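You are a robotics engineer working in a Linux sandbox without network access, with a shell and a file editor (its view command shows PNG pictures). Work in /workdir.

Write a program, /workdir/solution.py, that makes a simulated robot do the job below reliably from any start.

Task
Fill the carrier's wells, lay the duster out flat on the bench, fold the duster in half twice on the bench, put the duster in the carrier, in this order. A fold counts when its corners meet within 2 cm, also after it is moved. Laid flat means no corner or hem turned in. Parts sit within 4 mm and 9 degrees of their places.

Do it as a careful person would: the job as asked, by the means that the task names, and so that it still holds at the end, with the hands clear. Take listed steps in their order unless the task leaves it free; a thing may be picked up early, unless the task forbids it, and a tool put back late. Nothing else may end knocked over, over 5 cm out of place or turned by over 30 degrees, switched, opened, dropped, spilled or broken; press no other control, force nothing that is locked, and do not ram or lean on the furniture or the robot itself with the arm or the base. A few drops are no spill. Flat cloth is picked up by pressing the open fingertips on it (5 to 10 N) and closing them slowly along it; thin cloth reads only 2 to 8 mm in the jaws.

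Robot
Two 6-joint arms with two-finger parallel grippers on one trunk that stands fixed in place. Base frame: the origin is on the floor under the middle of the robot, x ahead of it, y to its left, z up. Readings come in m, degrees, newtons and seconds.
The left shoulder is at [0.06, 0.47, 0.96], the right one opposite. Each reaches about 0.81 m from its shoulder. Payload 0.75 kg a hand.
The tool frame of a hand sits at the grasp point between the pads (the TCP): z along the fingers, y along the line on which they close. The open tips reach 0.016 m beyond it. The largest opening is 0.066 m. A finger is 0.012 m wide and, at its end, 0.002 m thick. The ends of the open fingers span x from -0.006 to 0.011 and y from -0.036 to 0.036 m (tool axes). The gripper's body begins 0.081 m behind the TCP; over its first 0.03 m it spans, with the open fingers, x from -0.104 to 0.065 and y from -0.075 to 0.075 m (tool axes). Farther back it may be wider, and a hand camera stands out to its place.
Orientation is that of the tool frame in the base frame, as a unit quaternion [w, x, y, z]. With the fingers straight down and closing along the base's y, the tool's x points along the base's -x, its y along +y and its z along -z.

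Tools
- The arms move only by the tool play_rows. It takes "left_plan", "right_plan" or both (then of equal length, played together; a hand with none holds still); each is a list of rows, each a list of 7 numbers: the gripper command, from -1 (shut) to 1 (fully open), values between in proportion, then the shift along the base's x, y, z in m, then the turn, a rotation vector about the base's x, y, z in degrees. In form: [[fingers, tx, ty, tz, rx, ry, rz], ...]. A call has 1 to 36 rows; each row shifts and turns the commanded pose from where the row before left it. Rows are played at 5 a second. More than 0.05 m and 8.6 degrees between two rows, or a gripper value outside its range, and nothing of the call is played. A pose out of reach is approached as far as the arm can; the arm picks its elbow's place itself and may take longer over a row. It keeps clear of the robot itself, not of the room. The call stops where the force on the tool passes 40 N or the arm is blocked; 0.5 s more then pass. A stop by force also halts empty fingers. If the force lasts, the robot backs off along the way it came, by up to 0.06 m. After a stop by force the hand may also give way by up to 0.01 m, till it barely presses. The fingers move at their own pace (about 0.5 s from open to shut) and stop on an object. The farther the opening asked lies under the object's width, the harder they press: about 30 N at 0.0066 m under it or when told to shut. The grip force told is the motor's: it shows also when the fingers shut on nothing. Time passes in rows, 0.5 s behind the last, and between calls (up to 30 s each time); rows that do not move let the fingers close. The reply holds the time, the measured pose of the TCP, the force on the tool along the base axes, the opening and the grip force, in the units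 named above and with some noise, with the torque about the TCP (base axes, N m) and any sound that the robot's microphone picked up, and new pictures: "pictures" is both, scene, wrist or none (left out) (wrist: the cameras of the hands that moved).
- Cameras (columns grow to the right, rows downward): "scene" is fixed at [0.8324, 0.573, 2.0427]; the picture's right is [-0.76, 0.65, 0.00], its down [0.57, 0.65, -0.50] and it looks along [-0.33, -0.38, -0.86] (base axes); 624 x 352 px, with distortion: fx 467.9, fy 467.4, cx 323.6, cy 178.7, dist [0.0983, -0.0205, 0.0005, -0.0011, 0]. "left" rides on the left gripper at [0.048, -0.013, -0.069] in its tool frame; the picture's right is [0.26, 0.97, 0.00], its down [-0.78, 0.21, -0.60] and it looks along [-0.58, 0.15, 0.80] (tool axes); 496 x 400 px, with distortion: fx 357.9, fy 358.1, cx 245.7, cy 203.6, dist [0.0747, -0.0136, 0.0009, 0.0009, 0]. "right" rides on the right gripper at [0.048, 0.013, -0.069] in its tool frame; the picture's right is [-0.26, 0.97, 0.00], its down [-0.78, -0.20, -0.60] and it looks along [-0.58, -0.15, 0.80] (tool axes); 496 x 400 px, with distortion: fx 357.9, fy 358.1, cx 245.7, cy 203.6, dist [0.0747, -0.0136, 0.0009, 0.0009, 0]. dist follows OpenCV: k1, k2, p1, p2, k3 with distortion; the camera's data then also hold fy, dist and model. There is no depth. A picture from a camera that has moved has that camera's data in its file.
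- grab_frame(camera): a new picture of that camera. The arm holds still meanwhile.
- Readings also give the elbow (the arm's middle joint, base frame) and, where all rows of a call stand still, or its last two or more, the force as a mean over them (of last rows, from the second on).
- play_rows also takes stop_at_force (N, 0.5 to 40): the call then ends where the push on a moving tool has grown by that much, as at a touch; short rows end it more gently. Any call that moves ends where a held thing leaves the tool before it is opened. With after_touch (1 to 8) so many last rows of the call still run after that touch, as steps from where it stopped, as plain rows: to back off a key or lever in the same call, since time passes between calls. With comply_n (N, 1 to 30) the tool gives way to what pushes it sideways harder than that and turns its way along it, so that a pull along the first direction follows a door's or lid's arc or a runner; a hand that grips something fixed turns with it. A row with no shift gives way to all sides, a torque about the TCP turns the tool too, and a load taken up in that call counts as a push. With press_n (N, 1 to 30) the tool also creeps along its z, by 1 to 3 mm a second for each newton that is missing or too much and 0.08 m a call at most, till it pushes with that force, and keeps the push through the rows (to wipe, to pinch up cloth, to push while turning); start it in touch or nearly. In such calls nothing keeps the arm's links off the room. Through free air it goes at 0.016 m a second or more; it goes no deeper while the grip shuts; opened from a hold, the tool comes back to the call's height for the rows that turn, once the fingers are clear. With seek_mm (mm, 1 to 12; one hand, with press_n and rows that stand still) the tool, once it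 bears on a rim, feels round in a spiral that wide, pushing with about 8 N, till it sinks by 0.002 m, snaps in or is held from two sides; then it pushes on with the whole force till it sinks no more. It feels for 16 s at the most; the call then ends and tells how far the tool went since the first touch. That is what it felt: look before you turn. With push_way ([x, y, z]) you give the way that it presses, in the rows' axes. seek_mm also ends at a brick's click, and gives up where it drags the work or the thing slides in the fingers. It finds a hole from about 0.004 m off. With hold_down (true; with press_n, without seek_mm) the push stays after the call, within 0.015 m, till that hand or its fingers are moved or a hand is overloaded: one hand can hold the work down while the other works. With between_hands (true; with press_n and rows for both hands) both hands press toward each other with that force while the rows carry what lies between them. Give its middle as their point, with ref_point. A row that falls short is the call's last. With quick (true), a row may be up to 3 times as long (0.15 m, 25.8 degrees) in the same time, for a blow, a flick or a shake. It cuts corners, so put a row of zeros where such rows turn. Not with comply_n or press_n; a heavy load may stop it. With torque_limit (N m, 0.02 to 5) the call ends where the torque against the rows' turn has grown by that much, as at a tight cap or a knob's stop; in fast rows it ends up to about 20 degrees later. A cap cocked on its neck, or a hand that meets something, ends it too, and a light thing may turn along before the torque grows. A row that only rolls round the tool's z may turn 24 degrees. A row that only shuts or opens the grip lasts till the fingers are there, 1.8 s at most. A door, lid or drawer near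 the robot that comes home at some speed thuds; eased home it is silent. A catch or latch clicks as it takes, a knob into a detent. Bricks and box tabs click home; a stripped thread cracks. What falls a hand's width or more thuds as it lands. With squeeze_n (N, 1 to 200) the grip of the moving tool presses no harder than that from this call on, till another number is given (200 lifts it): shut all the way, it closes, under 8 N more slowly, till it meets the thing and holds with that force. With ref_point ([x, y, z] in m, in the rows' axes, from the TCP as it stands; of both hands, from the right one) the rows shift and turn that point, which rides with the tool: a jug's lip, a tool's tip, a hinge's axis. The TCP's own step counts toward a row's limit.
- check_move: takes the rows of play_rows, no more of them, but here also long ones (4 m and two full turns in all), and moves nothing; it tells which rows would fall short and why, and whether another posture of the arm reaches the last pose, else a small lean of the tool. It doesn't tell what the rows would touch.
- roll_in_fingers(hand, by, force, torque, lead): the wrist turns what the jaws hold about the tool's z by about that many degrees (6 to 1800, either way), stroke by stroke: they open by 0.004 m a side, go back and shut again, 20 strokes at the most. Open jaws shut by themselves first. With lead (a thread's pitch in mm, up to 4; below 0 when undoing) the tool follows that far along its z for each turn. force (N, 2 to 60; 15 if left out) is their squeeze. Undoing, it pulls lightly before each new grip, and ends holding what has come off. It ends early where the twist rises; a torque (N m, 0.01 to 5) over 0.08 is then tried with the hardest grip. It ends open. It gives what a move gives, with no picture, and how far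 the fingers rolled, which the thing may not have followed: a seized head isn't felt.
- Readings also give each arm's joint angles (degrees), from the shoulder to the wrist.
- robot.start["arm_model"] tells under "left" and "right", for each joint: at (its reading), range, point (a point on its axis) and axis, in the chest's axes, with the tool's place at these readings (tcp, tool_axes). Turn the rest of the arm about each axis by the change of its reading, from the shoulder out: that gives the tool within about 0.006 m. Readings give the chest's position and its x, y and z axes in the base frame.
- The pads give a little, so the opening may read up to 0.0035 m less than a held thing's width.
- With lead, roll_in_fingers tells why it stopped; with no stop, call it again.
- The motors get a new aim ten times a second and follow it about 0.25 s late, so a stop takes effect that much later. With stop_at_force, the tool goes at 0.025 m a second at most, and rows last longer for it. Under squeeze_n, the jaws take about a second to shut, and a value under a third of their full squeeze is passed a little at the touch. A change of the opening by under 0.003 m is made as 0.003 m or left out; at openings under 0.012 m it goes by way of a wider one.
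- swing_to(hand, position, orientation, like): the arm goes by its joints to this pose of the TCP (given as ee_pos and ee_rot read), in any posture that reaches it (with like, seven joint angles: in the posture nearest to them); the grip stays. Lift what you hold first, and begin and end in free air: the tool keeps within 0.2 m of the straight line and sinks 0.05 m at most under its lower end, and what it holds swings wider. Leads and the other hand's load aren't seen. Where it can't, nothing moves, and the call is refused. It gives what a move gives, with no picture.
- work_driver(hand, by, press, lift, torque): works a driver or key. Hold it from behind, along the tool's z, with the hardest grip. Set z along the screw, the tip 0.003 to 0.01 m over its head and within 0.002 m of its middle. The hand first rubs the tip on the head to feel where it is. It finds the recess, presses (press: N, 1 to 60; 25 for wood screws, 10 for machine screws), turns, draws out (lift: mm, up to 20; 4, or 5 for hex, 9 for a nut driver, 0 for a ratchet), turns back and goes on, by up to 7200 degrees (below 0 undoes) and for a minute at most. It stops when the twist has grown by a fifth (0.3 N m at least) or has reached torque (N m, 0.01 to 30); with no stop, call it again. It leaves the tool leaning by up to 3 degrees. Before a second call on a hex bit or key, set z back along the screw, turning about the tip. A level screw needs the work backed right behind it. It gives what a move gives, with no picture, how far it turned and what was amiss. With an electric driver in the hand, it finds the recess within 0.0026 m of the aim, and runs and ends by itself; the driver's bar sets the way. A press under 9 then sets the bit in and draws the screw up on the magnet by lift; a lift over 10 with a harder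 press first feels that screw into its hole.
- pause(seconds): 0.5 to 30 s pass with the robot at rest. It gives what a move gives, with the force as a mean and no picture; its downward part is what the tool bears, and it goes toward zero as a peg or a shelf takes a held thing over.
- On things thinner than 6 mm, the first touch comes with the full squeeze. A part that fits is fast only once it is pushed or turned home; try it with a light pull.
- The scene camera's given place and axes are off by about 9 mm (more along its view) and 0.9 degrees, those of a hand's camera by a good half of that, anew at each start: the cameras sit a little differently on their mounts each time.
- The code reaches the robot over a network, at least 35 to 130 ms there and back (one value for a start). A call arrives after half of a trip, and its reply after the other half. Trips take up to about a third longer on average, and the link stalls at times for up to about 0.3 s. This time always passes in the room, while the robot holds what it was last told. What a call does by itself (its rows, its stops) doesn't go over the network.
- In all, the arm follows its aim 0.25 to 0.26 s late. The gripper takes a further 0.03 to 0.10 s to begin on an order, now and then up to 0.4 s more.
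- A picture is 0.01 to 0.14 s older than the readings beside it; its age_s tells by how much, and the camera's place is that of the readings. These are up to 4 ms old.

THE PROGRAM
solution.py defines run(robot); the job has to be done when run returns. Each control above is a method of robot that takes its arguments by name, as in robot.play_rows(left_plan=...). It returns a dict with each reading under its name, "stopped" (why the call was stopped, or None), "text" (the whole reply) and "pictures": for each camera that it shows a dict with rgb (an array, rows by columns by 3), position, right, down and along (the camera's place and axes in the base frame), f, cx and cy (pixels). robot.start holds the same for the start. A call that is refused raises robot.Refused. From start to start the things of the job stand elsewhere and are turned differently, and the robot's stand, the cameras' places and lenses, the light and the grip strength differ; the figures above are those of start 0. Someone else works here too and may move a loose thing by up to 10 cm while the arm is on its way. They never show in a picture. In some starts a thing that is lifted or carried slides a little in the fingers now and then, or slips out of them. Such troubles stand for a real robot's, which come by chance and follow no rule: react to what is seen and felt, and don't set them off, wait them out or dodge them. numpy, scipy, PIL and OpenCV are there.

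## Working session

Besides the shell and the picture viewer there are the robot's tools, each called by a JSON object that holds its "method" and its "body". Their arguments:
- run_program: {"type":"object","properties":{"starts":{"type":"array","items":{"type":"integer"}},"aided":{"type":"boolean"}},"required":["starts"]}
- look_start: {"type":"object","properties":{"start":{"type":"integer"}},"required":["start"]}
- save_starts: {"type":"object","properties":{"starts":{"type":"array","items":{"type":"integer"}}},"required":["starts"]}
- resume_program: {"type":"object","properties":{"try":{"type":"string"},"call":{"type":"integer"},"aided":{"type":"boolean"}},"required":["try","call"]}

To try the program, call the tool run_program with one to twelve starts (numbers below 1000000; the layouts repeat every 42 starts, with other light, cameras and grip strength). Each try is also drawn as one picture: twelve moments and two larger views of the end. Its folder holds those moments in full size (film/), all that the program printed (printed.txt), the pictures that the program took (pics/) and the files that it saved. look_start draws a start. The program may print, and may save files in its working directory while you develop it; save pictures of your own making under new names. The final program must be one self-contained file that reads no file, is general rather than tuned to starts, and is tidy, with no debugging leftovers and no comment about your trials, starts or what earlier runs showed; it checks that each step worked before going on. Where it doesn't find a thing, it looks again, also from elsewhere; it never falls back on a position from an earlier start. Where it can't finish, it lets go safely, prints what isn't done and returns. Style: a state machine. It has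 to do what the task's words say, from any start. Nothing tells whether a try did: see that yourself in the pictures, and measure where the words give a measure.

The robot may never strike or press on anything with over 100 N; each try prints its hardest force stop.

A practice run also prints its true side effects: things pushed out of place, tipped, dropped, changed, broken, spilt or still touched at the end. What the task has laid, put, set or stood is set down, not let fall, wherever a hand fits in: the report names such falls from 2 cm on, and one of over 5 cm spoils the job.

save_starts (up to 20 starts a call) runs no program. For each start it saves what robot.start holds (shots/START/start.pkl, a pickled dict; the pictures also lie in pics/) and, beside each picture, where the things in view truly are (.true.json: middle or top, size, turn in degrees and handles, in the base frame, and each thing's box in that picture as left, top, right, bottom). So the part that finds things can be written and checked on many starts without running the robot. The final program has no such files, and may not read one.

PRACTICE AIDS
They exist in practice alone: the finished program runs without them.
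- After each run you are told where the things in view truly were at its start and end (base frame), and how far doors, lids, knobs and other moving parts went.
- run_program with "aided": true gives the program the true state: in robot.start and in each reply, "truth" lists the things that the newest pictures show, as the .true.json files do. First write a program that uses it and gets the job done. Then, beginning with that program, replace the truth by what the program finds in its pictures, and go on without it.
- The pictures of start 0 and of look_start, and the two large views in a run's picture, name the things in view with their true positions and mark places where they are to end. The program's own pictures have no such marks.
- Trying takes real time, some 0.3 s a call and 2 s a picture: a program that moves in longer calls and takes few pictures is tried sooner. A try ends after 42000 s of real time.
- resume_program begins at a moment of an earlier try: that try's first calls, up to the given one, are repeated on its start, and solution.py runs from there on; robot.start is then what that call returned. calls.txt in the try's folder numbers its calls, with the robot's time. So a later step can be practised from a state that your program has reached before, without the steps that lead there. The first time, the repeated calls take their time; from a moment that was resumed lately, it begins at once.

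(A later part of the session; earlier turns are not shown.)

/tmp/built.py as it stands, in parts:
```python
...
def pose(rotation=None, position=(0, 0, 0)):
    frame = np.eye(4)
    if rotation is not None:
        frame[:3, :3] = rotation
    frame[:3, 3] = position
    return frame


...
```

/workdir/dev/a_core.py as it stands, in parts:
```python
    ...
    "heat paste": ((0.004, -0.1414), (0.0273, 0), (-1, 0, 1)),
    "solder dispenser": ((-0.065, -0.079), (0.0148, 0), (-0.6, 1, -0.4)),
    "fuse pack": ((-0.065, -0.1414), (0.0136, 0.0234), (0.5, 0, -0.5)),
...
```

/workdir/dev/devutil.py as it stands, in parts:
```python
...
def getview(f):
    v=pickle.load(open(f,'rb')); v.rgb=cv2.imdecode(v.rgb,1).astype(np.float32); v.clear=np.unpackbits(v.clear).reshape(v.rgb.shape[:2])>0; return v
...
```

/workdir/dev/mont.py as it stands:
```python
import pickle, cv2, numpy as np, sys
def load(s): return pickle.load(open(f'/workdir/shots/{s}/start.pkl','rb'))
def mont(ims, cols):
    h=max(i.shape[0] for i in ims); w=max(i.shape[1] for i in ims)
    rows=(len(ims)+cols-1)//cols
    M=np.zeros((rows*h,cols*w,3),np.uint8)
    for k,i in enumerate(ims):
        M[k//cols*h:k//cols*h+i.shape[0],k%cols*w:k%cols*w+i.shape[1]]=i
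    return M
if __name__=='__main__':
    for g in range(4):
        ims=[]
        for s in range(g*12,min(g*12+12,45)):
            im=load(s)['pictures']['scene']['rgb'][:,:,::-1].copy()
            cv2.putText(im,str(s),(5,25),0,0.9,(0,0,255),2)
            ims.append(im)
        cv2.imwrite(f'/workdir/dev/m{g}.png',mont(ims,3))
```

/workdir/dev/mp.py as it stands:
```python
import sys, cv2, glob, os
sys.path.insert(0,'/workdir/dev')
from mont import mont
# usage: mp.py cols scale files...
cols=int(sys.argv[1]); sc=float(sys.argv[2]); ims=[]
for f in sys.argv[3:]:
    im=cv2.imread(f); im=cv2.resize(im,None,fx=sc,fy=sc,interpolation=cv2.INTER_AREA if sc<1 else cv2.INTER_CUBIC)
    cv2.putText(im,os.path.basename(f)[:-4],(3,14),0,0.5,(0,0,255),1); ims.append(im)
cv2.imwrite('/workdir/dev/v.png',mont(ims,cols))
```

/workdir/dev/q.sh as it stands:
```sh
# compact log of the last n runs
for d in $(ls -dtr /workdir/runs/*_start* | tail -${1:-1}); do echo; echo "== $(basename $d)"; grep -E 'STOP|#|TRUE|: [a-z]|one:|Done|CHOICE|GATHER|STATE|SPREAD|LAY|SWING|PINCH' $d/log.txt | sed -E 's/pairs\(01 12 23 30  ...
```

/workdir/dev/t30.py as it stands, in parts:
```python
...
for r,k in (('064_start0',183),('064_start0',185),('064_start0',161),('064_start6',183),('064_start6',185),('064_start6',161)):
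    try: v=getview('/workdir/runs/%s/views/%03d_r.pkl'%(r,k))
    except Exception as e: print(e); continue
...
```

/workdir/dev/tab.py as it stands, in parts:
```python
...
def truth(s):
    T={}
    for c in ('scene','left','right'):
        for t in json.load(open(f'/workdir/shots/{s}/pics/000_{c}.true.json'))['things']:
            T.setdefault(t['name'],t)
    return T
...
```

View /workdir/runs/203_start50/film.png

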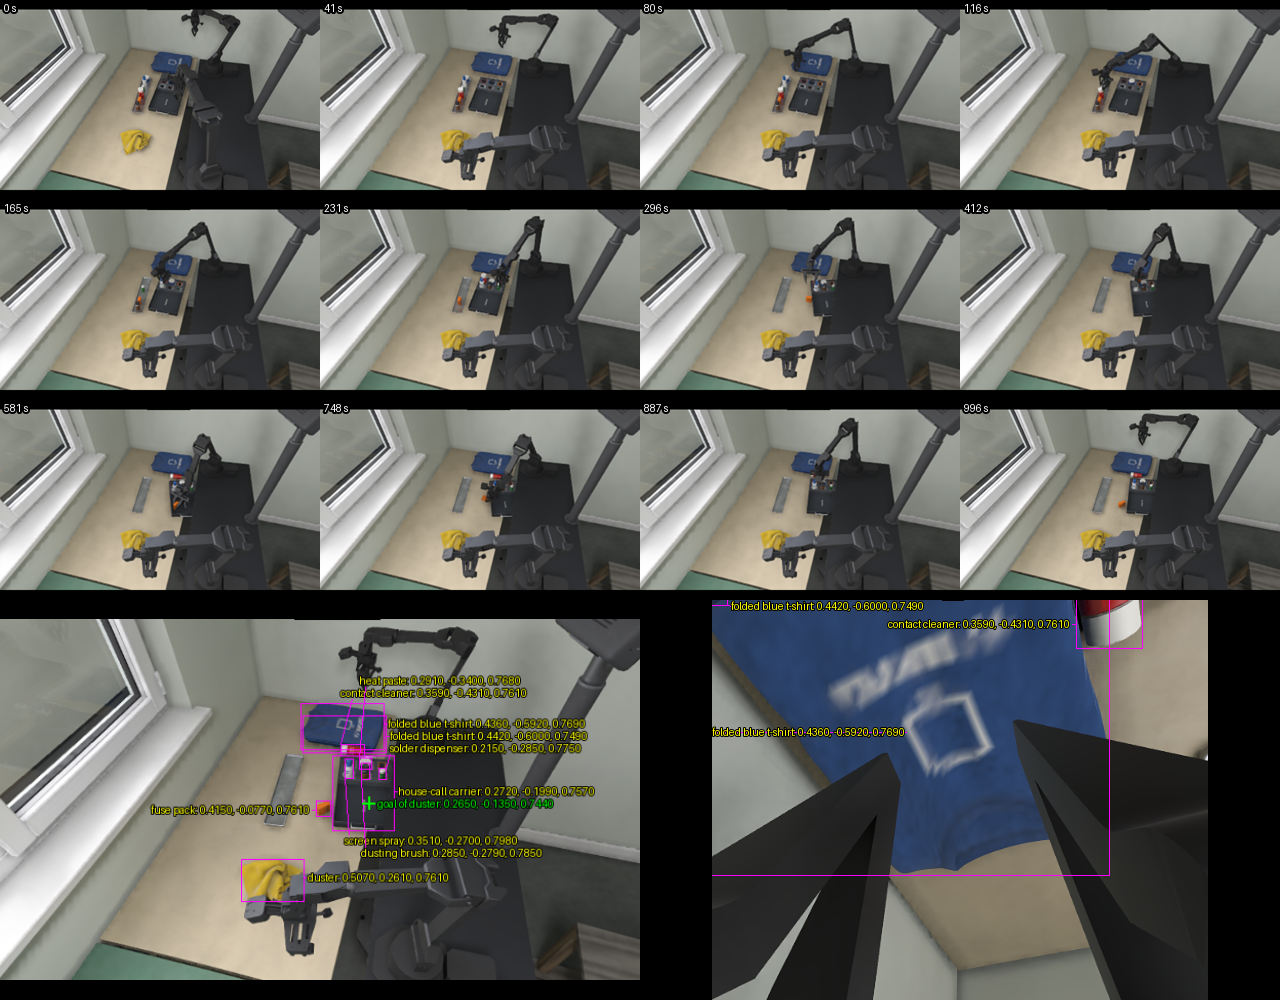

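```bash
cd /workdir/dev; cat c_parts.py
```

```text
from d_setup import *
from b_sight import *


# ---------------------------------------------------------------- room for the hand

OVER_PARTS = BENCH + 0.13       # fingertips at this height pass over everything
SPARE = 0.016                   # the fingers go in this much wider than the part


def hand_points(opening):
    """Points on the fingers, the camera and the front of the gripper's body, in the tool frame."""
    fingers = [(x, side * y, TIP[2] - back) for back in np.arange(0, 0.1, 0.008) for side in (1, -1)
               for x in np.linspace(-0.004 - 0.313 * back, 0.01 + 0.222 * back, 4)
               for y in np.linspace(opening / 2, opening / 2 + 0.003 + 0.37 * back, 3)]
    body = [(x, y, -0.081) for x in np.linspace(-0.104, 0.065, 12) for y in np.linspace(-0.075, 0.075, 11)
            if abs(x) < 0.05 or abs(y) < 0.035]
    camera = [(x, y, -0.066) for x in (0.035, 0.05, 0.065) for y in (-0.03, -0.015, 0, 0.015, 0.03)]
    return np.array(fingers + body + camera)


def solid(part, margin=0.0):
    """An obstacle: the frame of its foot, its half sizes and the radius by which its plan is rounded."""
    half = part.points.max(0) * ([0, 0, 0.5] if part.round else [1, 1, 0.5]) + UP * margin / 4
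    return part.frame, half, part.radius * part.round + margin


def carrier_solids(carrier):
    """The deck and the walls with their handles."""
    boxes = [((0, -0.112), (0.112, 0.068, DECK / 2))]
    for side in (1, -1):
        boxes += [((side * 0.11, 0), (0.003, 0.18, 0.016)), ((0, side * 0.178), (0.112, 0.003, 0.016)),
                  ((0, side * 0.188), (0.055, 0.013, 0.017))]
    return [(carrier @ pose(position=(x, y, 0)), np.array(half), 0.0) for (x, y), half in boxes]


def clearance(points, solids):
    least = points[:, 2].min() - BENCH
    for frame, half, radius in solids:
        beyond = abs(apply(inverse(frame), points) - UP * half[2]) - half
        sideways = length(np.maximum(beyond[:, :2], 0)) + np.minimum(beyond[:, :2].max(1), 0) - radius
        least = min(least, np.maximum(sideways, beyond[:, 2]).min())
    return least


def backed(tool, distance):
    return shifted(tool, -distance * tool[:3, 2])


def hovering(tool):
    """The pose from which the hand goes in: back along its fingers and above everything."""
    tool = backed(tool, 0.07)
    return shifted(tool, UP * max(0.0, OVER_PARTS - apply(tool, hand_points(OPENING))[:, 2].min()))


def width_in(part, hold):
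    return np.ptp(part.points @ hold[:3, 1])


def alike(part, frame):
    """All poses in which the part takes up the same space as in this one."""
    return [frame @ pose(spin(yaw)) for yaw in range(0, 360, 10 if part.round else 180)]


def well_frame(carrier, name):
    return carrier @ pose(position=(*WELLS[name][0], FLOOR))


def standing_aside(carrier, anywhere):
    """Poses of a part that is stood in the empty compartment, to be taken anew."""
    spots = [(0, 0, 0)] + [(x, y, 0) for x in (-0.05, 0.05) for y in (-0.03, 0.05)] * anywhere
    return [carrier @ pose(spin(yaw), COMPARTMENT + spot) for spot in spots for yaw in range(0, 360, 15)]


def lying_aside(carrier, part):
    """Poses of a part that is laid in the compartment."""
    frames = []
    for heading, ahead, roll in itertools.product(range(0, 360, 20), (0.04, -0.02), (0,) if part.round else (0, 90)):
        rotation = spin(heading) @ turn([0, -np.pi / 2, 0]) @ spin(roll)
        top = apply(carrier, COMPARTMENT) + ahead * rotation[:, 2] - UP * (part.points @ rotation[2]).min()
        frames.append(holding(rotation, top, UP * min(part.height, 0.07)))
    return frames


def top_holds(part):
    """Ways to hold the part over its top (the tool in its frame), each behind a cost."""
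    depths = [(part.hold, 0.0, 0.0), (part.hold - 0.006, 0.009, 0.5)]
    if part.hold + 0.02 < part.height:
        depths.append((part.hold + 0.012, 0.0, 0.1))
    return [(cost + abs(lean) / 60, backed(pose(hand(yaw, lean), UP * height), back))
            for lean in sorted(range(-56, 57, 8), key=abs) for yaw in ((0,) if part.round else (0, 90))
            for height, back, cost in depths]


def side_holds(part):
    """Ways to hold a lying part, from its side: across its waist or, if it is short, by its ends."""
    grips = [(0, 0.5, 0.0), (180, 0.5, 0.0)]
    grips += [(yaw, 0.5, 0.3) for yaw in (90, 270)] if part.height < 0.055 else [
        (yaw, share, 0.2) for yaw in (0, 180) for share in (0.25, 0.7)]
    return [(cost + abs(lean) / 90 + 30 * back,
             pose(spin(roll) @ turn([0, np.pi / 2, 0]), UP * share * part.height) @ backed(pose(hand(yaw, lean)), back))
            for lean in (0, 12, -12, 24, -24, 36, 48) for roll in ((0,) if part.round else (0, 90))
            for yaw, share, cost in grips for back in (0.004, 0.011)]


def cheapest(arm, part, frames, hold, spare, solids):
    """Of these poses of the part, the one with most room and ease for the hand, behind its cost."""
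    points, rated = hand_points(min(width_in(part, hold) + spare, OPENING)), []
    for frame in frames:
        tool = frame @ hold
        if tool[2, 2] < -0.45 and abs(tool[2, 1]) < 0.6 and arm.stretch(tool) < 0.955:
            room = clearance(apply(tool, points), solids)
            twist = abs(wrap(bearing(tool[:3, 1]) - 90 - arm.toward(tool[:3, 3])))
            if room > -0.001:
                strain = 20 * max(0, arm.stretch(tool) - 0.91) + twist / 200 + abs(tool[2, 1])
                rated.append((120 * max(0, 0.008 - room) + strain, frame))
    for cost, frame in sorted(rated, key=lambda choice: choice[0]):
        if arm.reaches(frame @ hold) and arm.reaches(hovering(frame @ hold)):
            return cost, frame
    return np.inf, None


def plan_hold(arm, part, start, holds, goals, solids):
    """The hold with which the part is best taken up and set down at one of the goals, behind the cost."""
    best, starts = (np.inf, None), alike(part, start)
    for cost, hold in holds:
        if cost < best[0]:
            taking, frame = cheapest(arm, part, starts, hold, SPARE, solids)
            if cost + taking < best[0]:
                cost += taking + (cheapest(arm, part, goals, hold, SPARE / 2, solids)[0] if goals else 0.0)
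                if cost < best[0]:
                    best = cost, inverse(start) @ frame @ hold
    return best


def plan_move(arm, part, carrier, solids):
    """The hold for a part and where it may go with it: into its well or, failing that, a step nearer."""
    well, aside = alike(part, well_frame(carrier, part.name)), standing_aside(carrier, part.fallen)
    cost, hold = plan_hold(arm, part, part.frame, top_holds(part), well, solids)
    if cost > 1.2 and (part.fallen or length((part.middle - apply(carrier, COMPARTMENT))[:2]) > 0.08):
        other_cost, other_hold = plan_hold(arm, part, part.frame, top_holds(part), aside, solids)
        if other_cost + 0.7 < cost:
            return other_hold, aside
    if hold is not None or not part.fallen:
        return hold, well
    useful = [(cost, hold) for cost, hold in top_holds(part)
              if hold[2, 2] > -0.9 and cheapest(arm, part, well + aside, hold, SPARE / 2, solids)[0] < 2]
    lying = [(plan_hold(arm, part, frame, useful, None, solids)[0], frame) for frame in lying_aside(carrier, part)]
    for limit in min(cost for cost, _ in lying) + np.array([0.3, 1.0, np.inf]):
        goals = [goal for cost, frame in lying if cost <= limit for goal in alike(part, frame)]
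        _, hold = plan_hold(arm, part, part.frame, side_holds(part), goals, solids)
        if hold is not None:
            return hold, goals
    return None, None


def plan_carry(arm, part, held, last, solids, detour):
    """A low, clear way from where the hand is to above a tool pose. held: the part in the tool frame."""
    points = np.vstack([hand_points(arm.width), apply(held, part.points)])
    best = np.inf, None
    for height, share in itertools.product(np.arange(0.048, 0.14, 0.012), (0.0, 0.4, 0.8)):
        if height + 0.01 * share < best[0]:
            ends = [shifted(tool, UP * (BENCH + height - apply(tool, points)[:, 2].min())) for tool in (arm.tool, last)]
            bend = between(*ends, 2)[0]
            bend = shifted(bend, share * at_height(detour - bend[:3, 3], 0))
            swept = np.vstack([apply(tool, points) for tool in between(ends[0], bend, 10) + between(bend, ends[1], 10)[:-2]])
            cost = height + 0.01 * share + 10 * max(0.0, 0.012 - clearance(swept, solids))
            if cost < best[0]:
                best = cost, [ends[0], bend, ends[1]]
    return best[1]


# ---------------------------------------------------------------- handling the parts

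SURE = 0.33         # likeness from which a part counts as seen


def rise(rig, arm):
    """Take the hand up out from among the parts."""
    if apply(arm.tool, hand_points(arm.width))[:, 2].min() < OVER_PARTS - 0.01:
        rig.move({arm: [backed(arm.tool, 0.05), hovering(arm.tool)]}, speed=0.1)


def look_down(rig, arm, point, distance, yaw=0.0):
    """A view of a point from above the parts, and its colours. yaw: from the arm's own direction."""
    rise(rig, arm)
    tool = viewpoint(arm, point, distance, yaw, 12, floor=OVER_PARTS + 0.02, spot=(0.0, -0.18))
    rig.move({arm: tool}, speed=0.2, grips={arm: 1})
    view = rig.look(arm)
    return view, colour_maps(view)


def let_go(rig):
    """Lower a part that is still held until it touches down, and open the fingers."""
    arm = rig.right
    if arm.grip == -1 and arm.width > 0.012:
        rig.move({arm: shifted(arm.tool, UP * (BENCH - arm.tip[2]))}, speed=0.025, stop_at_force=8)
        rig.set_grip(arm, arm.width + 0.012)


def grasp(rig, arm, part, hold):
    """Go in, make sure that the part is still there, shut the fingers on it and lift it a little."""
    tool, width = part.frame @ hold, width_in(part, hold)
    rig.move({arm: [hovering(tool), backed(tool, 0.065)]}, grips={arm: order(width + SPARE)})
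    rig.move({arm: backed(tool, 0.04)}, speed=0.08)
    view = rig.look(arm)
    frame, share = part.fit(view, colour_maps(view), part.frame, part.freedom(part.fallen) * [1, 1, 1, 1, 1, 2])
    print('   near %.2f' % share, (frame[:3, 3] - part.frame[:3, 3]) * 1e3)  # DEV
    if share < 0.55:
        raise Setback(f"the {part.name} is no longer where it was seen")
    tool = frame @ hold
    stop = rig.move({arm: [backed(tool, 0.03), backed(tool, 0.012)]}, speed=0.06) or rig.move({arm: tool}, speed=0.04)
    if stop or length(gap(arm.tool, tool)[3:]) > 0.008:
        raise Setback(f"the hand did not get to the {part.name}")
    rig.settle({arm: tool}, 0.002, 2)
    rig.set_grip(arm, 0, squeeze_n=20 if part.round else 14)
    if abs(arm.width - width) > 0.007:
        rig.set_grip(arm, width + SPARE)
        raise Setback(f"the fingers missed the {part.name}")
    rig.move({arm: shifted(arm.tool, UP * 0.02)}, speed=0.06)
    still_held(arm, part)


def still_held(arm, part):
    if arm.width < 0.012:
        raise Setback(f"the {part.name} slipped out of the fingers")


def in_fingers(rig, arm, part, held):
    """Where the part now sits in the tool frame."""
    view, tool = rig.look(arm), arm.tool
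    still_held(arm, part)
    maps, freedom = colour_maps(view), np.zeros((6, 6))
    freedom[:3, :3], freedom[3:, 3:] = tool[:3, :3] * [0.03, 0.15, 0.03], tool[:3, :3] * [0.006, 0.0007, 0.008]
    best = part.fit(view, maps, tool @ held, freedom)
    if best[1] < 0.8:
        slid = [tool @ pose(turn([0, np.radians(pitch), 0]), (x, 0, z)) @ held
                for pitch in range(-30, 31, 10) for x in (-0.008, 0, 0.008) for z in (-0.008, 0, 0.008, 0.016)]
        slid.sort(key=lambda frame: -part.likeness(view, maps, frame)[0])
        best = max([best] + [part.fit(view, maps, frame, freedom) for frame in slid[:6]], key=lambda fit: fit[1])
    print('   in hand %.2f' % best[1], (gap(held, inverse(tool) @ best[0]) * np.repeat([57.3, 1e3], 3)).round(1), arm.width)  # DEV
    return inverse(tool) @ best[0] if best[1] > 0.5 else held


def set_down(rig, arm, part, held, goal):
    """Lower the part until its foot bears on the floor at the goal, and let it go there."""
    for attempt in range(4):
        over = shifted(goal @ inverse(held), UP * (DECK + 0.001))
        rig.move({arm: [shifted(over, UP * 0.005), over]}, speed=0.04)
        rig.settle({arm: over}, 0.001, 3)
        still_held(arm, part)
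        rig.move({arm: shifted(over, -UP * 0.016)}, speed=0.025, stop_at_force=9)
        for press in range(3):
            still_held(arm, part)
            height = (arm.tool @ held)[2, 3] - goal[2, 3]
            if height > 0.015 and attempt + press > 1:
                rig.play({arm: [None] * 8}, press_n=6, push_way=[0, 0, -1], seek_mm=5)
            elif height > 0.003 or not press:
                rig.play({arm: [None] * 7}, press_n=4 + press, push_way=[0, 0, -1])
        print('   down', ((arm.tool @ held)[:3, 3] - goal[:3, 3]) * 1e3)  # DEV
        if abs((arm.tool @ held)[2, 3] - goal[2, 3]) > 0.005 or arm.width < 0.012:
            held = in_fingers(rig, arm, part, held)
        if (arm.tool @ held)[2, 3] - goal[2, 3] < 0.007:
            rig.set_grip(arm, width_in(part, inverse(held)) + SPARE / 2)
            return True
        rig.move({arm: shifted(arm.tool, UP * 0.012)}, speed=0.04)
        held = in_fingers(rig, arm, part, held)
    return False


def seated(part, view, maps, well):
    """Whether the view shows the part standing in this well, rather than on its rim."""
    scores = []
    for shown, frame in ((part.sunk(), well), (part, shifted(well, UP * (DECK - FLOOR)))):
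        frame, share = shown.fit(view, maps, frame, np.diag([0.02, 0.02, 0.03, 0.002, 0.002, 0.001]))
        scores.append(share * shown.likeness(view, maps, frame, apart=0)[0])
        if length((apply(frame, UP * part.height) - well[:3, 3])[:2]) > 0.008:
            scores[-1] = 0.0
    print('   seated', np.round(scores, 2))  # DEV
    return scores[0] > max(0.3, scores[1] - 0.05)


def follow_carrier(calibration, view):
    """Keep track of the carrier, should it have been pushed. Returns whether its rings were seen."""
    carrier = calibration.carrier
    middle = apply(carrier, WELLS_MIDDLE)
    camera, _, agreeing = fit_rings(view, carrier, (0.005, 0.003, 0.0015), (0.015, 0.005))
    if agreeing < 60:
        seeming, _ = search_carrier(view, middle - 0.2, middle + 0.2, bearing(carrier[:3, 0]) + np.arange(-32, 33, 4))
        camera, _, agreeing = fit_rings(view, seeming, trust=(0.03, 0.01))
        if agreeing < 70:
            print('   rings lost', agreeing)  # DEV
            return False
    seeming = view.pose @ inverse(camera)
    found = view.on_level(view.pixels(apply(seeming, WELLS_MIDDLE)), BENCH + DECK)[0]
    print('   rings', agreeing, (found - middle) * 1e3, '%.1f' % (bearing(seeming[:3, 0]) - bearing(carrier[:3, 0])))  # DEV
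    if length(found - middle) > 0.0025 or abs(wrap(bearing(seeming[:3, 0]) - bearing(carrier[:3, 0]))) > 2:
        carrier = holding(spin(bearing(seeming[:3, 0])), found, WELLS_MIDDLE)
        calibration.place = np.array([*carrier[:2, 3], np.radians(bearing(carrier[:3, 0]))])
    return True
```

```bash
cd /workdir; sed -n '143,156p;186,212p' runs/203_start50/calls.txt | cut -c1-260; ls runs/203_start50 | head -30; ls runs/203_start50/pics | sed -n '60,100p' | tr '\n' ' '
```

```text
143 221.1 s play_rows
144 225.6 s play_rows
145 226.6 s play_rows
146 227.4 s play_rows
147 228.5 s play_rows
148 229.5 s play_rows
149 230.9 s play_rows
150 232.9 s play_rows
151 234.9 s play_rows
152 251.1 s play_rows
153 252.3 s play_rows
154 254.1 s play_rows
155 255.5 s play_rows
156 256.3 s play_rows
186 307.2 s play_rows
187 308.2 s play_rows
188 310.0 s play_rows
189 311.0 s play_rows
190 311.8 s play_rows
191 313.4 s play_rows
192 316.8 s play_rows
193 318.0 s play_rows
194 318.8 s play_rows
195 320.6 s play_rows
196 322.1 s play_rows
197 323.1 s play_rows
198 324.1 s play_rows
199 325.3 s play_rows
200 327.2 s play_rows
201 329.3 s play_rows
202 346.1 s play_rows
203 346.9 s play_rows
204 348.1 s play_rows
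205 348.9 s play_rows
206 350.5 s play_rows
207 351.5 s play_rows
208 352.4 s play_rows
209 353.8 s play_rows
210 355.8 s play_rows
211 370.0 s play_rows
212 387.2 s play_rows
calls.txt
film
film.png
log.txt
pics
printed.txt
solution.py
views
094_right.png 107_right.json 107_right.png 110_right.json 110_right.png 113_right.json 113_right.png 120_right.json 120_right.png 124_right.json 124_right.png 132_right.json 132_right.png 135_right.json 135_right.png 138_right.json 138_right.png 146_right.json 146_right.png 151_right.json 151_right.png 159_right.json 159_right.png 161_right.json 161_right.png 164_right.json 164_right.png 170_right.json 170_right.png 174_right.json 174_right.png 186_right.json 186_right.png 188_right.json 188_right.png 191_right.json 191_right.png 198_right.json 198_right.png 203_right.json 203_right.png 
```

```bash
cd /workdir; ls runs/203_start50/views | tr '\n' ' ' | cut -c1-1500; echo; ls runs/203_start50/pics/*.png | xargs -n1 basename | tr '\n' ' ' | cut -c1-1800; cat dev/devutil.py | head -90
```

```text
004_r.pkl 006_r.pkl 008_r.pkl 010_r.pkl 012_r.pkl 014_r.pkl 016_r.pkl 018_r.pkl 021_l.pkl 023_l.pkl 025_l.pkl 027_l.pkl 029_l.pkl 031_l.pkl 034_r.pkl 036_r.pkl 038_r.pkl 040_r.pkl 043_r.pkl 048_r.pkl 052_r.pkl 062_r.pkl 064_r.pkl 067_r.pkl 072_r.pkl 076_r.pkl 087_r.pkl 089_r.pkl 092_r.pkl 098_r.pkl 102_r.pkl 109_r.pkl 111_r.pkl 114_r.pkl 121_r.pkl 125_r.pkl 132_r.pkl 134_r.pkl 137_r.pkl 142_r.pkl 146_r.pkl 156_r.pkl 158_r.pkl 161_r.pkl 167_r.pkl 171_r.pkl 181_r.pkl 184_r.pkl 190_r.pkl 194_r.pkl 203_r.pkl 205_r.pkl 213_r.pkl 215_r.pkl 222_r.pkl 224_r.pkl 231_r.pkl 233_r.pkl 237_r.pkl 246_r.pkl 248_r.pkl 255_r.pkl 257_r.pkl 266_r.pkl 268_r.pkl 276_r.pkl 278_r.pkl 282_r.pkl 291_r.pkl 293_r.pkl 302_r.pkl 304_r.pkl 313_r.pkl 315_r.pkl 324_r.pkl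 326_r.pkl 331_r.pkl 333_r.pkl 336_r.pkl 342_r.pkl 346_r.pkl 355_r.pkl 357_r.pkl 364_r.pkl 366_r.pkl 373_r.pkl 375_r.pkl 382_r.pkl 384_r.pkl 388_r.pkl 395_r.pkl 

000_left.png 000_right.png 000_scene.png 002_scene.png 005_right.png 007_right.png 010_right.png 012_right.png 015_right.png 017_right.png 020_right.png 022_right.png 026_left.png 029_left.png 031_left.png 034_left.png 036_left.png 039_left.png 043_right.png 046_right.png 048_right.png 050_right.png 054_right.png 060_right.png 065_right.png 078_right.png 080_right.png 084_right.png 089_right.png 094_right.png 107_right.png 110_right.png 113_right.png 120_right.png 124_right.png 132_right.png 135_right.png 138_right.png 146_right.png 151_right.png 159_right.png 161_right.png 164_right.png 170_right.png 174_right.png 186_right.png 188_right.png 191_right.png 198_right.png 203_right.png 214_right.png 217_right.png 223_right.png 228_right.png 238_right.png 241_right.png 250_right.png 252_right.png 262_right.png 264_right.png 273_right.png 275_right.png 279_right.png 289_right.png 291_right.png 299_right.png 301_right.png 311_right.png 313_right.png 321_right.png 323_right.png 327_right.png 337_right.png 339_right.png 349_right.png 351_right.png 361_right.png 363_right.png 373_right.png 375_right.png 380_right.png 382_right.png 385_right.png 392_right.png 396_right.png 405_right.png 407_right.png 415_right.png 417_right.png 425_right.png 427_right.png 435_right.png 437_right.png 441_right.png 449_right.png 
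import sys, pickle, time, os, copy
from a_core import *
np.set_printoptions(precision=4,suppress=True,linewidth=200)
def quiet():
    sys.stdout=open('log.txt','w',buffering=1)
def truth_of(reply):
    return {t['name']:t for t in reply.get('truth',[])}
def pack(view):
    v=copy.copy(view); v.rgb=view.rgb.astype(np.uint8); return v
def unpack(v):
    v.rgb=v.rgb.astype(np.float32); return v
class Proxy:
    """counts calls; logs them"""
    def __init__(self,robot,n=0):
        self._r=robot; self.n=n; self.start=robot.start; self.Refused=robot.Refused; self.last=None; self.verbose=False
    def __getattr__(self,name):
        if name.startswith('_'): raise AttributeError(name)
        f=getattr(self._r,name)
        def g(**k):
            self.n+=1
            r=f(**k); self.last=r
            if self.verbose or r.get('stopped'): print('   STOP',str(r.get('stopped'))[11:90])
            if 'out of reach' in r.get('text',''): print('   #%d'%self.n,[l for l in r['text'].split('\n') if 'out of reach' in l])
            return r
        return g
def save(name,rig,*more):
    rob=rig.robot; rig.robot=None; rep=rig.reply; rig.reply={k:v for k,v in rep.items() if k!='pictures'}
    os.makedirs('/workdir/ck',exist_ok=True)
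    pickle.dump((rob.n,os.path.basename(os.getcwd()),rig,more),open('/workdir/ck/%s.pkl'%name,'wb'))
    rig.robot=rob; rig.reply=rep
    print('CHECKPOINT',name,'try',os.path.basename(os.getcwd()),'call',rob.n,file=sys.__stdout__); print('CHECKPOINT',name,rob.n)
def load(name,robot):
    n,_,rig,more=pickle.load(open('/workdir/ck/%s.pkl'%name,'rb'))
    rig.robot=Proxy(robot,n)
    return (rig,)+more
def duster(rig,say=''):
    r=rig.robot.grab_frame(camera='scene'); d=truth_of(r).get('duster')
    if d: print(say,'#%d'%rig.robot.n,'open',d['lies_open'],'top',d['top_z'],'own',d['own_corners'],{k:v for k,v in d.items() if k not in('name','centre','corners','top_z','own_corners','lies_open','box')})
    return d

_look=Rig.look
def look(self,arm):
    v=_look(self,arm); os.makedirs('views',exist_ok=True); w=copy.copy(v); w.rgb=cv2.imencode('.png',np.uint8(np.clip(v.rgb,0,255)))[1]; w.clear=np.packbits(v.clear)
    w.width=arm.width; w.truth=truth_of(self.reply)
    pickle.dump(w,open('views/%03d_%s.pkl'%(self.robot.n,arm.side[0]),'wb')); return v
Rig.look=look
def getview(f):
    v=pickle.load(open(f,'rb')); v.rgb=cv2.imdecode(v.rgb,1).astype(np.float32); v.clear=np.unpackbits(v.clear).reshape(v.rgb.shape[:2])>0; return v
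import builtins
_print=builtins.print
def numbered(proxy):
    builtins.print=lambda *a,**k:_print('%3d'%proxy.n,*a,**k)

def note(rig,say,arm,goal=None):
    T=arm.tool
    print('  ',say,arm.side[0],'t=%.0f'%rig.reply['time'],'tip',arm.tip.round(3),'lean %.0f'%np.degrees(np.arccos(-T[2,2])),'str %.2f'%arm.stretch(T),'F',arm.force,'w %.1f'%(arm.width*1e3),'' if goal is None else 'miss %s'%(gap(T,goal)[3:]*1e3).round(),(rig.reply['stopped'] or '')[:60])
def true_duster(rig):
    d=truth_of(rig.reply).get('duster')
    return (np.array(d['own_corners']),d) if d else (None,None)
def draw(rig,o,name,marks=(),size=None):
    big=o.grid.shape[0]>300; size=size or (480 if big else 300)
    im=np.ascontiguousarray(o.rgb[...,::-1]); lo=np.zeros(2)
    if big and o.area>0:
        m=o.grid.cells(o.middle).astype(int); h=int(0.24/o.grid.step); lo=np.maximum(m-h,0); im=im[lo[0]:lo[0]+2*h,lo[1]:lo[1]+2*h]
    k=size/im.shape[0]; im=cv2.resize(im,None,fx=k,fy=k,interpolation=cv2.INTER_CUBIC)
    im=np.ascontiguousarray(im[::-1,::-1]); H=np.array(im.shape[:2])
    P=lambda p:tuple(int(v) for v in (H-(o.grid.cells(p)-lo+0.5)*k)[::-1])
    for t in o.tips(): cv2.line(im,P(t.point),P(t.point+t.inward*0.012),(255,0,0),1); cv2.putText(im,'%d/%.0f'%(t.angle,min(o.roughness(t),99)),P(t.point-t.inward*0.012),0,0.4,(255,0,0),1)
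    c,d=true_duster(rig)
    if c is not None:
        for i,q in enumerate(c): cv2.circle(im,P(q),3,(0,0,255),1); cv2.putText(im,str(i),P(q-0.004),0,0.4,(0,0,255),1)
        if big: print('   TRUE open',d['lies_open'],'top',d['top_z'],'pairs(01 12 23 30 02 13)',np.round([length(c[i]-c[j])*1e3 for i,j in ((0,1),(1,2),(2,3),(3,0),(0,2),(1,3))]),'z',((c[:,2]-BENCH)*1e3).round())
    for q in marks: cv2.drawMarker(im,P(q),(0,160,0),0,8)

    cv2.imwrite('%s_%04d_%s.png'%('top' if big else 'near',rig.robot.n,name),im)
    if big:
        os.makedirs('outl',exist_ok=True); pickle.dump((o.grid.low,o.grid.step,np.float16(o.colour),np.float16(o.creases),np.packbits(o.known),c,d),__import__('gzip').open('outl/%04d_%s.pkl.gz'%(rig.robot.n,name),'wb',1))
builtins.note=note; builtins.draw=draw
def hook_outline(Outline):
    _add=Outline.add
    def add(self,view):
        f,seen=self.grid.unwarp(view,view.rgb,self.height)
        if not hasattr(self,'rgb'): self.rgb=np.zeros(self.grid.shape+(3,),np.uint8)
        m=seen&~self.known; self.rgb[m]=np.clip(f[m],0,255)
        return _add(self,view)
    Outline.add=add

def stack(rig,say):
    d=truth_of(rig.robot.grab_frame(camera='scene')).get('duster')
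    if d:
```

```bash
cd /workdir/dev; cat > t62.py <<'E'
import sys
from devjob import *
run=sys.argv[1]; ims=[]
for n in sys.argv[2:]:
    v=getview('/workdir/runs/%s/views/%03d_r.pkl'%(run,int(n)))
    im=np.uint8(np.clip(v.rgb[...,::-1],0,255)).copy(); cv2.putText(im,n,(5,20),0,0.7,(0,0,255),2); ims.append(cv2.resize(im,None,fx=0.8,fy=0.8,interpolation=cv2.INTER_AREA))
    t=v.truth
    print(n,'w',v.width,{k[:7]:(np.round(d.get('centre',d.get('top')),4).tolist(),d.get('turn_deg',d.get('turned'))) for k,d in t.items() if k in('fuse pack','carrier','solder dispenser')})
while len(ims)%3: ims.append(ims[0]*0)
cv2.imwrite('v.png',np.vstack([np.hstack(ims[i:i+3]) for i in range(0,len(ims),3)]))
print(t.get('fuse pack'),t.get('carrier'))
E
python3 t62.py 203_start50 132 146 156 184 190 194 203 205 213
```

```text
132 w 0.066 {'solder ': ([0.594, -0.197, 0.775], None), 'fuse pa': ([0.586, -0.067, 0.77], None), 'carrier': ([0.388, -0.118, 0.744], None)}
146 w 0.0216 {'solder ': ([0.313, -0.262, 0.811], None), 'fuse pa': ([0.586, -0.067, 0.77], None), 'carrier': ([0.388, -0.118, 0.744], None)}
156 w 0.0655 {'solder ': ([0.306, -0.276, 0.775], None), 'fuse pa': ([0.586, -0.067, 0.77], None), 'carrier': ([0.371, -0.131, 0.744], None)}
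184 w 0.0377 {'solder ': ([0.198, -0.285, 0.775], None), 'fuse pa': ([0.369, -0.132, 0.766], None), 'carrier': ([0.226, -0.129, 0.744], None)}
190 w 0.0211 {'solder ': ([0.198, -0.285, 0.775], None), 'fuse pa': ([0.37, -0.132, 0.786], None), 'carrier': ([0.226, -0.129, 0.744], None)}
194 w 0.0211 {'solder ': ([0.198, -0.286, 0.775], None), 'fuse pa': ([0.305, -0.331, 0.822], None), 'carrier': ([0.228, -0.131, 0.744], None)}
203 w 0.0211 {'solder ': ([0.198, -0.286, 0.775], None), 'fuse pa': ([0.318, -0.345, 0.798], None), 'carrier': ([0.228, -0.13, 0.744], None)}
205 w 0.0211 {'solder ': ([0.198, -0.286, 0.775], None), 'fuse pa': ([0.319, -0.345, 0.811], None), 'carrier': ([0.228, -0.13, 0.744], None)}
213 w 0.0211 {'solder ': ([0.199, -0.286, 0.775], None), 'fuse pa': ([0.318, -0.373, 0.793], None), 'carrier': ([0.228, -0.13, 0.744], None)}
{'name': 'fuse pack', 'centre': [0.318, -0.373, 0.793], 'size': [0.042, 0.022, 0.052], 'yaw': -77.0, 'tilt': 99, 'foot_top_z': [0.768, 0.819]} {'name': 'carrier', 'top': [0.228, -0.13, 0.744], 'size': [0.22, 0.216], 'yaw': -76.0}
```

View /workdir/dev/v.png

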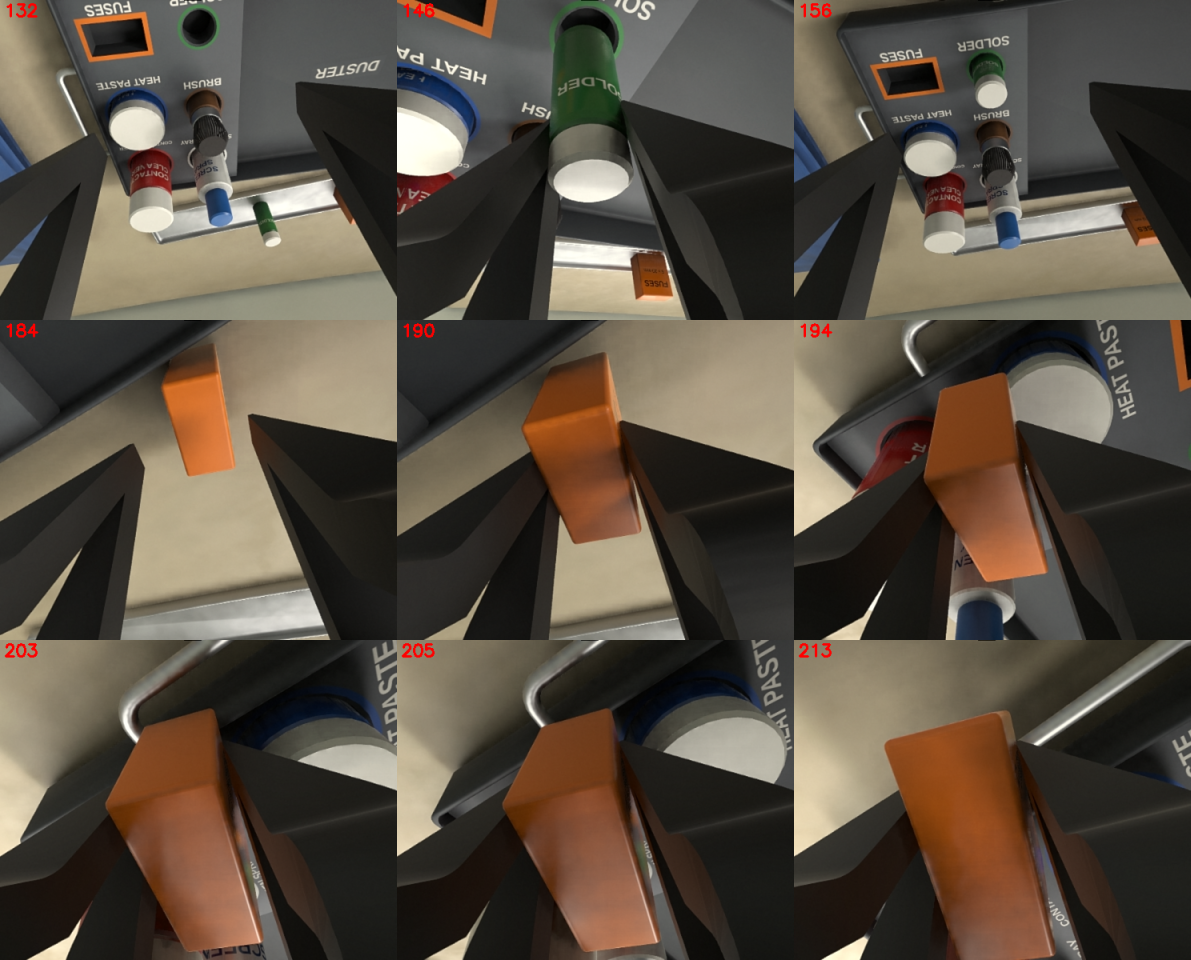

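```bash
cd /workdir/dev; python3 t62.py 203_start50 156 158 161 167 171 181 | cut -c1-200; python3 - <<'E'
import sys; sys.path.insert(0,'/workdir/dev')
from devjob import *
for n in (142,146,156,158,161,167,171,181):
    v=getview('/workdir/runs/203_start50/views/%03d_r.pkl'%n)
    print(n,[k for k in v.__dict__] if n==142 else '', v.pose[:3,3], getattr(v,'tool',np.eye(4))[:3,2], getattr(v,'tool',np.eye(4))[:3,3], v.truth.get('carrier'))
E
sed -n '156,182p' ../runs/203_start50/calls.txt | tr '\n' ';'
```

```text
156 w 0.0655 {'solder ': ([0.306, -0.276, 0.775], None), 'fuse pa': ([0.586, -0.067, 0.77], None), 'carrier': ([0.371, -0.131, 0.744], None)}
158 w 0.0655 {'solder ': ([0.306, -0.276, 0.775], None), 'fuse pa': ([0.586, -0.067, 0.77], None), 'carrier': ([0.371, -0.131, 0.744], None)}
161 w 0.0586 {'solder ': ([0.306, -0.276, 0.775], None), 'fuse pa': ([0.586, -0.067, 0.77], None), 'carrier': ([0.371, -0.131, 0.744], None)}
167 w 0.0415 {'solder ': ([0.306, -0.276, 0.775], None), 'fuse pa': ([0.586, -0.072, 0.785], None), 'carrier': ([0.371, -0.131, 0.744], None)}
171 w 0.0415 {'solder ': ([0.198, -0.284, 0.775], None), 'fuse pa': ([0.367, -0.139, 0.796], None), 'carrier': ([0.224, -0.127, 0.744], None)}
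181 w 0.0655 {'solder ': ([0.198, -0.285, 0.775], None), 'fuse pa': ([0.369, -0.132, 0.766], None), 'carrier': ([0.226, -0.129, 0.744], None)}
{'name': 'fuse pack', 'centre': [0.369, -0.132, 0.766], 'size': [0.042, 0.022, 0.052], 'yaw': -3.0, 'tilt': 0, 'foot_top_z': [0.74, 0.792]} {'name': 'carrier', 'top': [0.226, -0.129, 0.744], 'size': [
142 ['rgb', 'told', 'pose', 'focal', 'centre', 'dist', 'size', 'clear', 'joints', 'tool', 'width', 'truth'] [ 0.538  -0.2152  0.8714] [ 0.2365  0.1281 -0.9632] [ 0.6003 -0.1968  0.8193] {'name': 'carrier', 'top': [0.388, -0.118, 0.744], 'size': [0.22, 0.216], 'yaw': -93.0}
146  [ 0.2616 -0.2852  0.8838] [ 0.2274  0.157  -0.9611] [ 0.321  -0.259   0.8322] {'name': 'carrier', 'top': [0.388, -0.118, 0.744], 'size': [0.22, 0.216], 'yaw': -93.0}
156  [ 0.1957 -0.2825  0.9796] [ 0.1774  0.1029 -0.9787] [ 0.2553 -0.2819  0.9216] {'name': 'carrier', 'top': [0.371, -0.131, 0.744], 'size': [0.22, 0.216], 'yaw': -89.0}
158  [ 0.4449 -0.0998  0.9644] [ 0.1575  0.1251 -0.9796] [ 0.5038 -0.0912  0.9062] {'name': 'carrier', 'top': [0.371, -0.131, 0.744], 'size': [0.22, 0.216], 'yaw': -89.0}
161  [ 0.4875 -0.059   0.8278] [ 0.7415  0.0449 -0.6694] [ 0.5695 -0.0687  0.817 ] {'name': 'carrier', 'top': [0.371, -0.131, 0.744], 'size': [0.22, 0.216], 'yaw': -89.0}
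167  [ 0.5106 -0.0683  0.8178] [ 0.7299  0.0866 -0.6781] [ 0.5927 -0.0728  0.8064] {'name': 'carrier', 'top': [0.371, -0.131, 0.744], 'size': [0.22, 0.216], 'yaw': -89.0}
171  [ 0.3627 -0.2184  0.8252] [-0.0358  0.746  -0.665 ] [ 0.3758 -0.1368  0.8146] {'name': 'carrier', 'top': [0.224, -0.127, 0.744], 'size': [0.22, 0.216], 'yaw': -75.0}
181  [ 0.2357 -0.1745  0.9714] [ 0.1428  0.1297 -0.9812] [ 0.2935 -0.1602  0.913 ] {'name': 'carrier', 'top': [0.226, -0.129, 0.744], 'size': [0.22, 0.216], 'yaw': -76.0}
156 256.3 s play_rows;157 259.1 s play_rows;158 259.9 s play_rows;159 262.8 s play_rows;160 263.8 s play_rows;161 264.8 s play_rows;162 266.1 s play_rows;163 267.3 s play_rows;164 268.3 s play_rows;165 270.1 s play_rows;166 271.1 s play_rows;167 271.9 s play_rows;168 273.0 s play_rows;169 279.9 s play_rows;170 283.8 s play_rows;171 284.5 s play_rows;172 285.6 s play_rows;173 286.6 s play_rows;174 287.6 s play_rows;175 288.6 s play_rows;176 290.4 s play_rows;177 292.4 s play_rows;178 293.8 s play_rows;179 295.8 s play_rows;180 298.6 s play_rows;181 299.5 s play_rows;182 302.9 s play_rows;
```

View /workdir/dev/v.png

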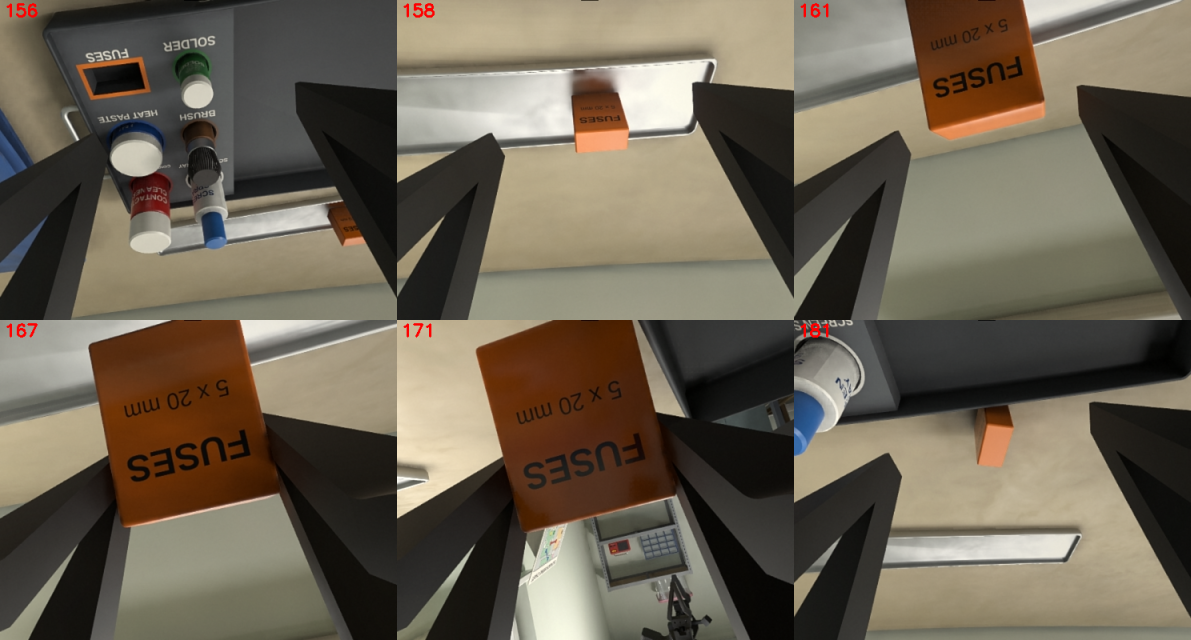

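```bash
cd /workdir/dev; ./q.sh 1; grep -E "STACK|DRAGGED|BEHIND|CORNER|SHAPE" ../runs/203_start52/log.txt | sed -E 's/ +/ /g; s/\.( |\])/\1/g' | cut -c1-150; python3 mp.py 5 0.5 ../runs/203_start52/top_*.png
```

```text
== 203_start52
 76 STOP row 4 (right hand): the force on the tool changed by as much as was asked; the 0.24 [89 210 159 118 155 205] z [1 21 1 2] => None t=273 #174
 c5.3drag 0.33 [90 174 289 143 209 229] z [1 21 1 2] => None t=295 #184
 c2.8 r3:2.2 l25:1.9 LAY.279,.32 0.98 [332 328 308 320 458 451] z [1 1 1 16] => 0 t=366 #224
 r3:1.9 l3:1.5 s18 s2 0.52 [320 23 335 3 334 321] z [4 3 4 1] => 1 t=441 #269
 s10 s2 0.52 [321 22 335 3 334 322] z [4 3 4 1] => 1 t=465 #285
 l3:10.8 301 fold_second: the fingers got no hold of the duster s9 s0 0.52 [327 8 334 4 333 328] z [5 3 2 1] => 1 t=513 #314
 l3:10.5 330 fold_second: the fingers got no hold of the duster s10 s3 0.51 [327 9 335 4 333 329] z [4 5 4 1] => 1 t=562 #343
 l3:3.2 0.26 [19 15 11 4 8 19] z [3 15 11 1] => None t=605 #367
 cinf l0:2.2 0.39 [175 165 191 186 280 222] z [4 16 8 1] => None t=637 #384
 c3.6 r16:1.9 l30:3.2 LAY.283,.32 0.85 [267 303 325 262 430 385] z [10 1 1 15] => None t=710 #431
 c3.8 r3:1.2 l3:2.7 SWING.279,.31 1.0 [330 324 326 337 471 460] z [1 1 2 10] => 0 t=774 #468
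 r3:1.9 l3:2.4 s3 s47 0.5 [330 26 302 14 306 326] z [1 9 1 14] => None t=851 #515
 c1.6 r30:2.5 l3:2.7 LAY.279,.32 0.46 [302 35 302 63 302 308] z [1 10 1 10] => None t=910 #548
 c5.6 r20:1.8 l3:2.5 LAY.279,.32 577 Not done: the duster is not laid flat and folded twice; the duster is not in the carrier. 174 SHAPE area 0.0259 sides [175 202 195 106] corners [ -1 -29 -10 -30] strays [-23 -19 -21 -26] [10 7 13 16] at [0.4475 0.0428]
184 SHAPE area 0.0344 sides [ 96 243 244 246] corners [ -7 -7 -54 -24] strays [ -5 -47 -42 -17] [14 9 15 16] at [ 0.3686 -0.0689]
224 SHAPE area 0.1087 sides [329 330 331 330] corners [ -3 -10 -10 -3] strays [-10 -2 -3 -2] [4 7 4 4] at [0.2943 0.004 ]
250 CORNER right []
251 CORNER left [array([ 9., -36])]
253 CORNER right [array([ 27., -23])]
265 SHAPE area 0.0561 sides [167 335 166 336] corners [-4 -3 -2 -5] strays [-2 -2 -4 -3] [5 2 2 2] at [ 0.3403 -0.0196]
281 SHAPE area 0.0560 sides [166 336 167 336] corners [-3 -3 -3 -6] strays [-2 -2 -2 -2] [4 2 3 2] at [0.3152 0.0389]
310 SHAPE area 0.0562 sides [167 338 167 334] corners [-7 -2 -3 -6] strays [-2 -3 -2 -3] [3 3 3 3] at [0.3108 0.026 ]
339 SHAPE area 0.0562 sides [167 337 167 336] corners [-6 1 -3 -5] strays [-3 -2 -3 -3] [4 3 3 2] at [0.3078 0.0155]
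357 BEHIND 24 66
359 DRAGGED [ -2 -16] [ 0.2443 -0.0593 1.0477]
367 SHAPE area 0.0285 sides [171 146 173 190] corners [ -7 -5 0 -15] strays [-4 -2 -8 -9] [3 4 9 3] at [0.3254 0.1678]
384 SHAPE area 0.0439 sides [317 148 253 175] corners [ -3 -30 -24 9] strays [-17 -27 -18 -4] [14 14 14 13] at [0.4287 0.0056]
431 SHAPE area 0.0963 sides [308 319 281 337] corners [-12 -5 -15 -12] strays [ -2 -6 -14 -5] [ 7 16 11 3] at [ 0.3299 -0.0143]
468 SHAPE area 0.1099 sides [336 333 325 332] corners [-0 -5 -7 -6] strays [-2 -4 -5 -2] [3 3 2 4] at [ 0.2805 -0.0013]
494 CORNER right []
495 CORNER left [array([22., 21])]
497 CORNER right []
499 CORNER right [array([-18., 36])]
511 SHAPE area 0.0553 sides [167 337 165 331] corners [ -2 -5 -7 -12] strays [-1 -6 -5 -2] [3 5 5 4] at [0.3058 0.0622]
548 SHAPE area 0.0496 sides [165 341 138 319] corners [-8 -8 -5 -9] strays [ -5 -3 -5 -11] [ 3 3 10 5] at [ 0.4631 -0.0255]
```

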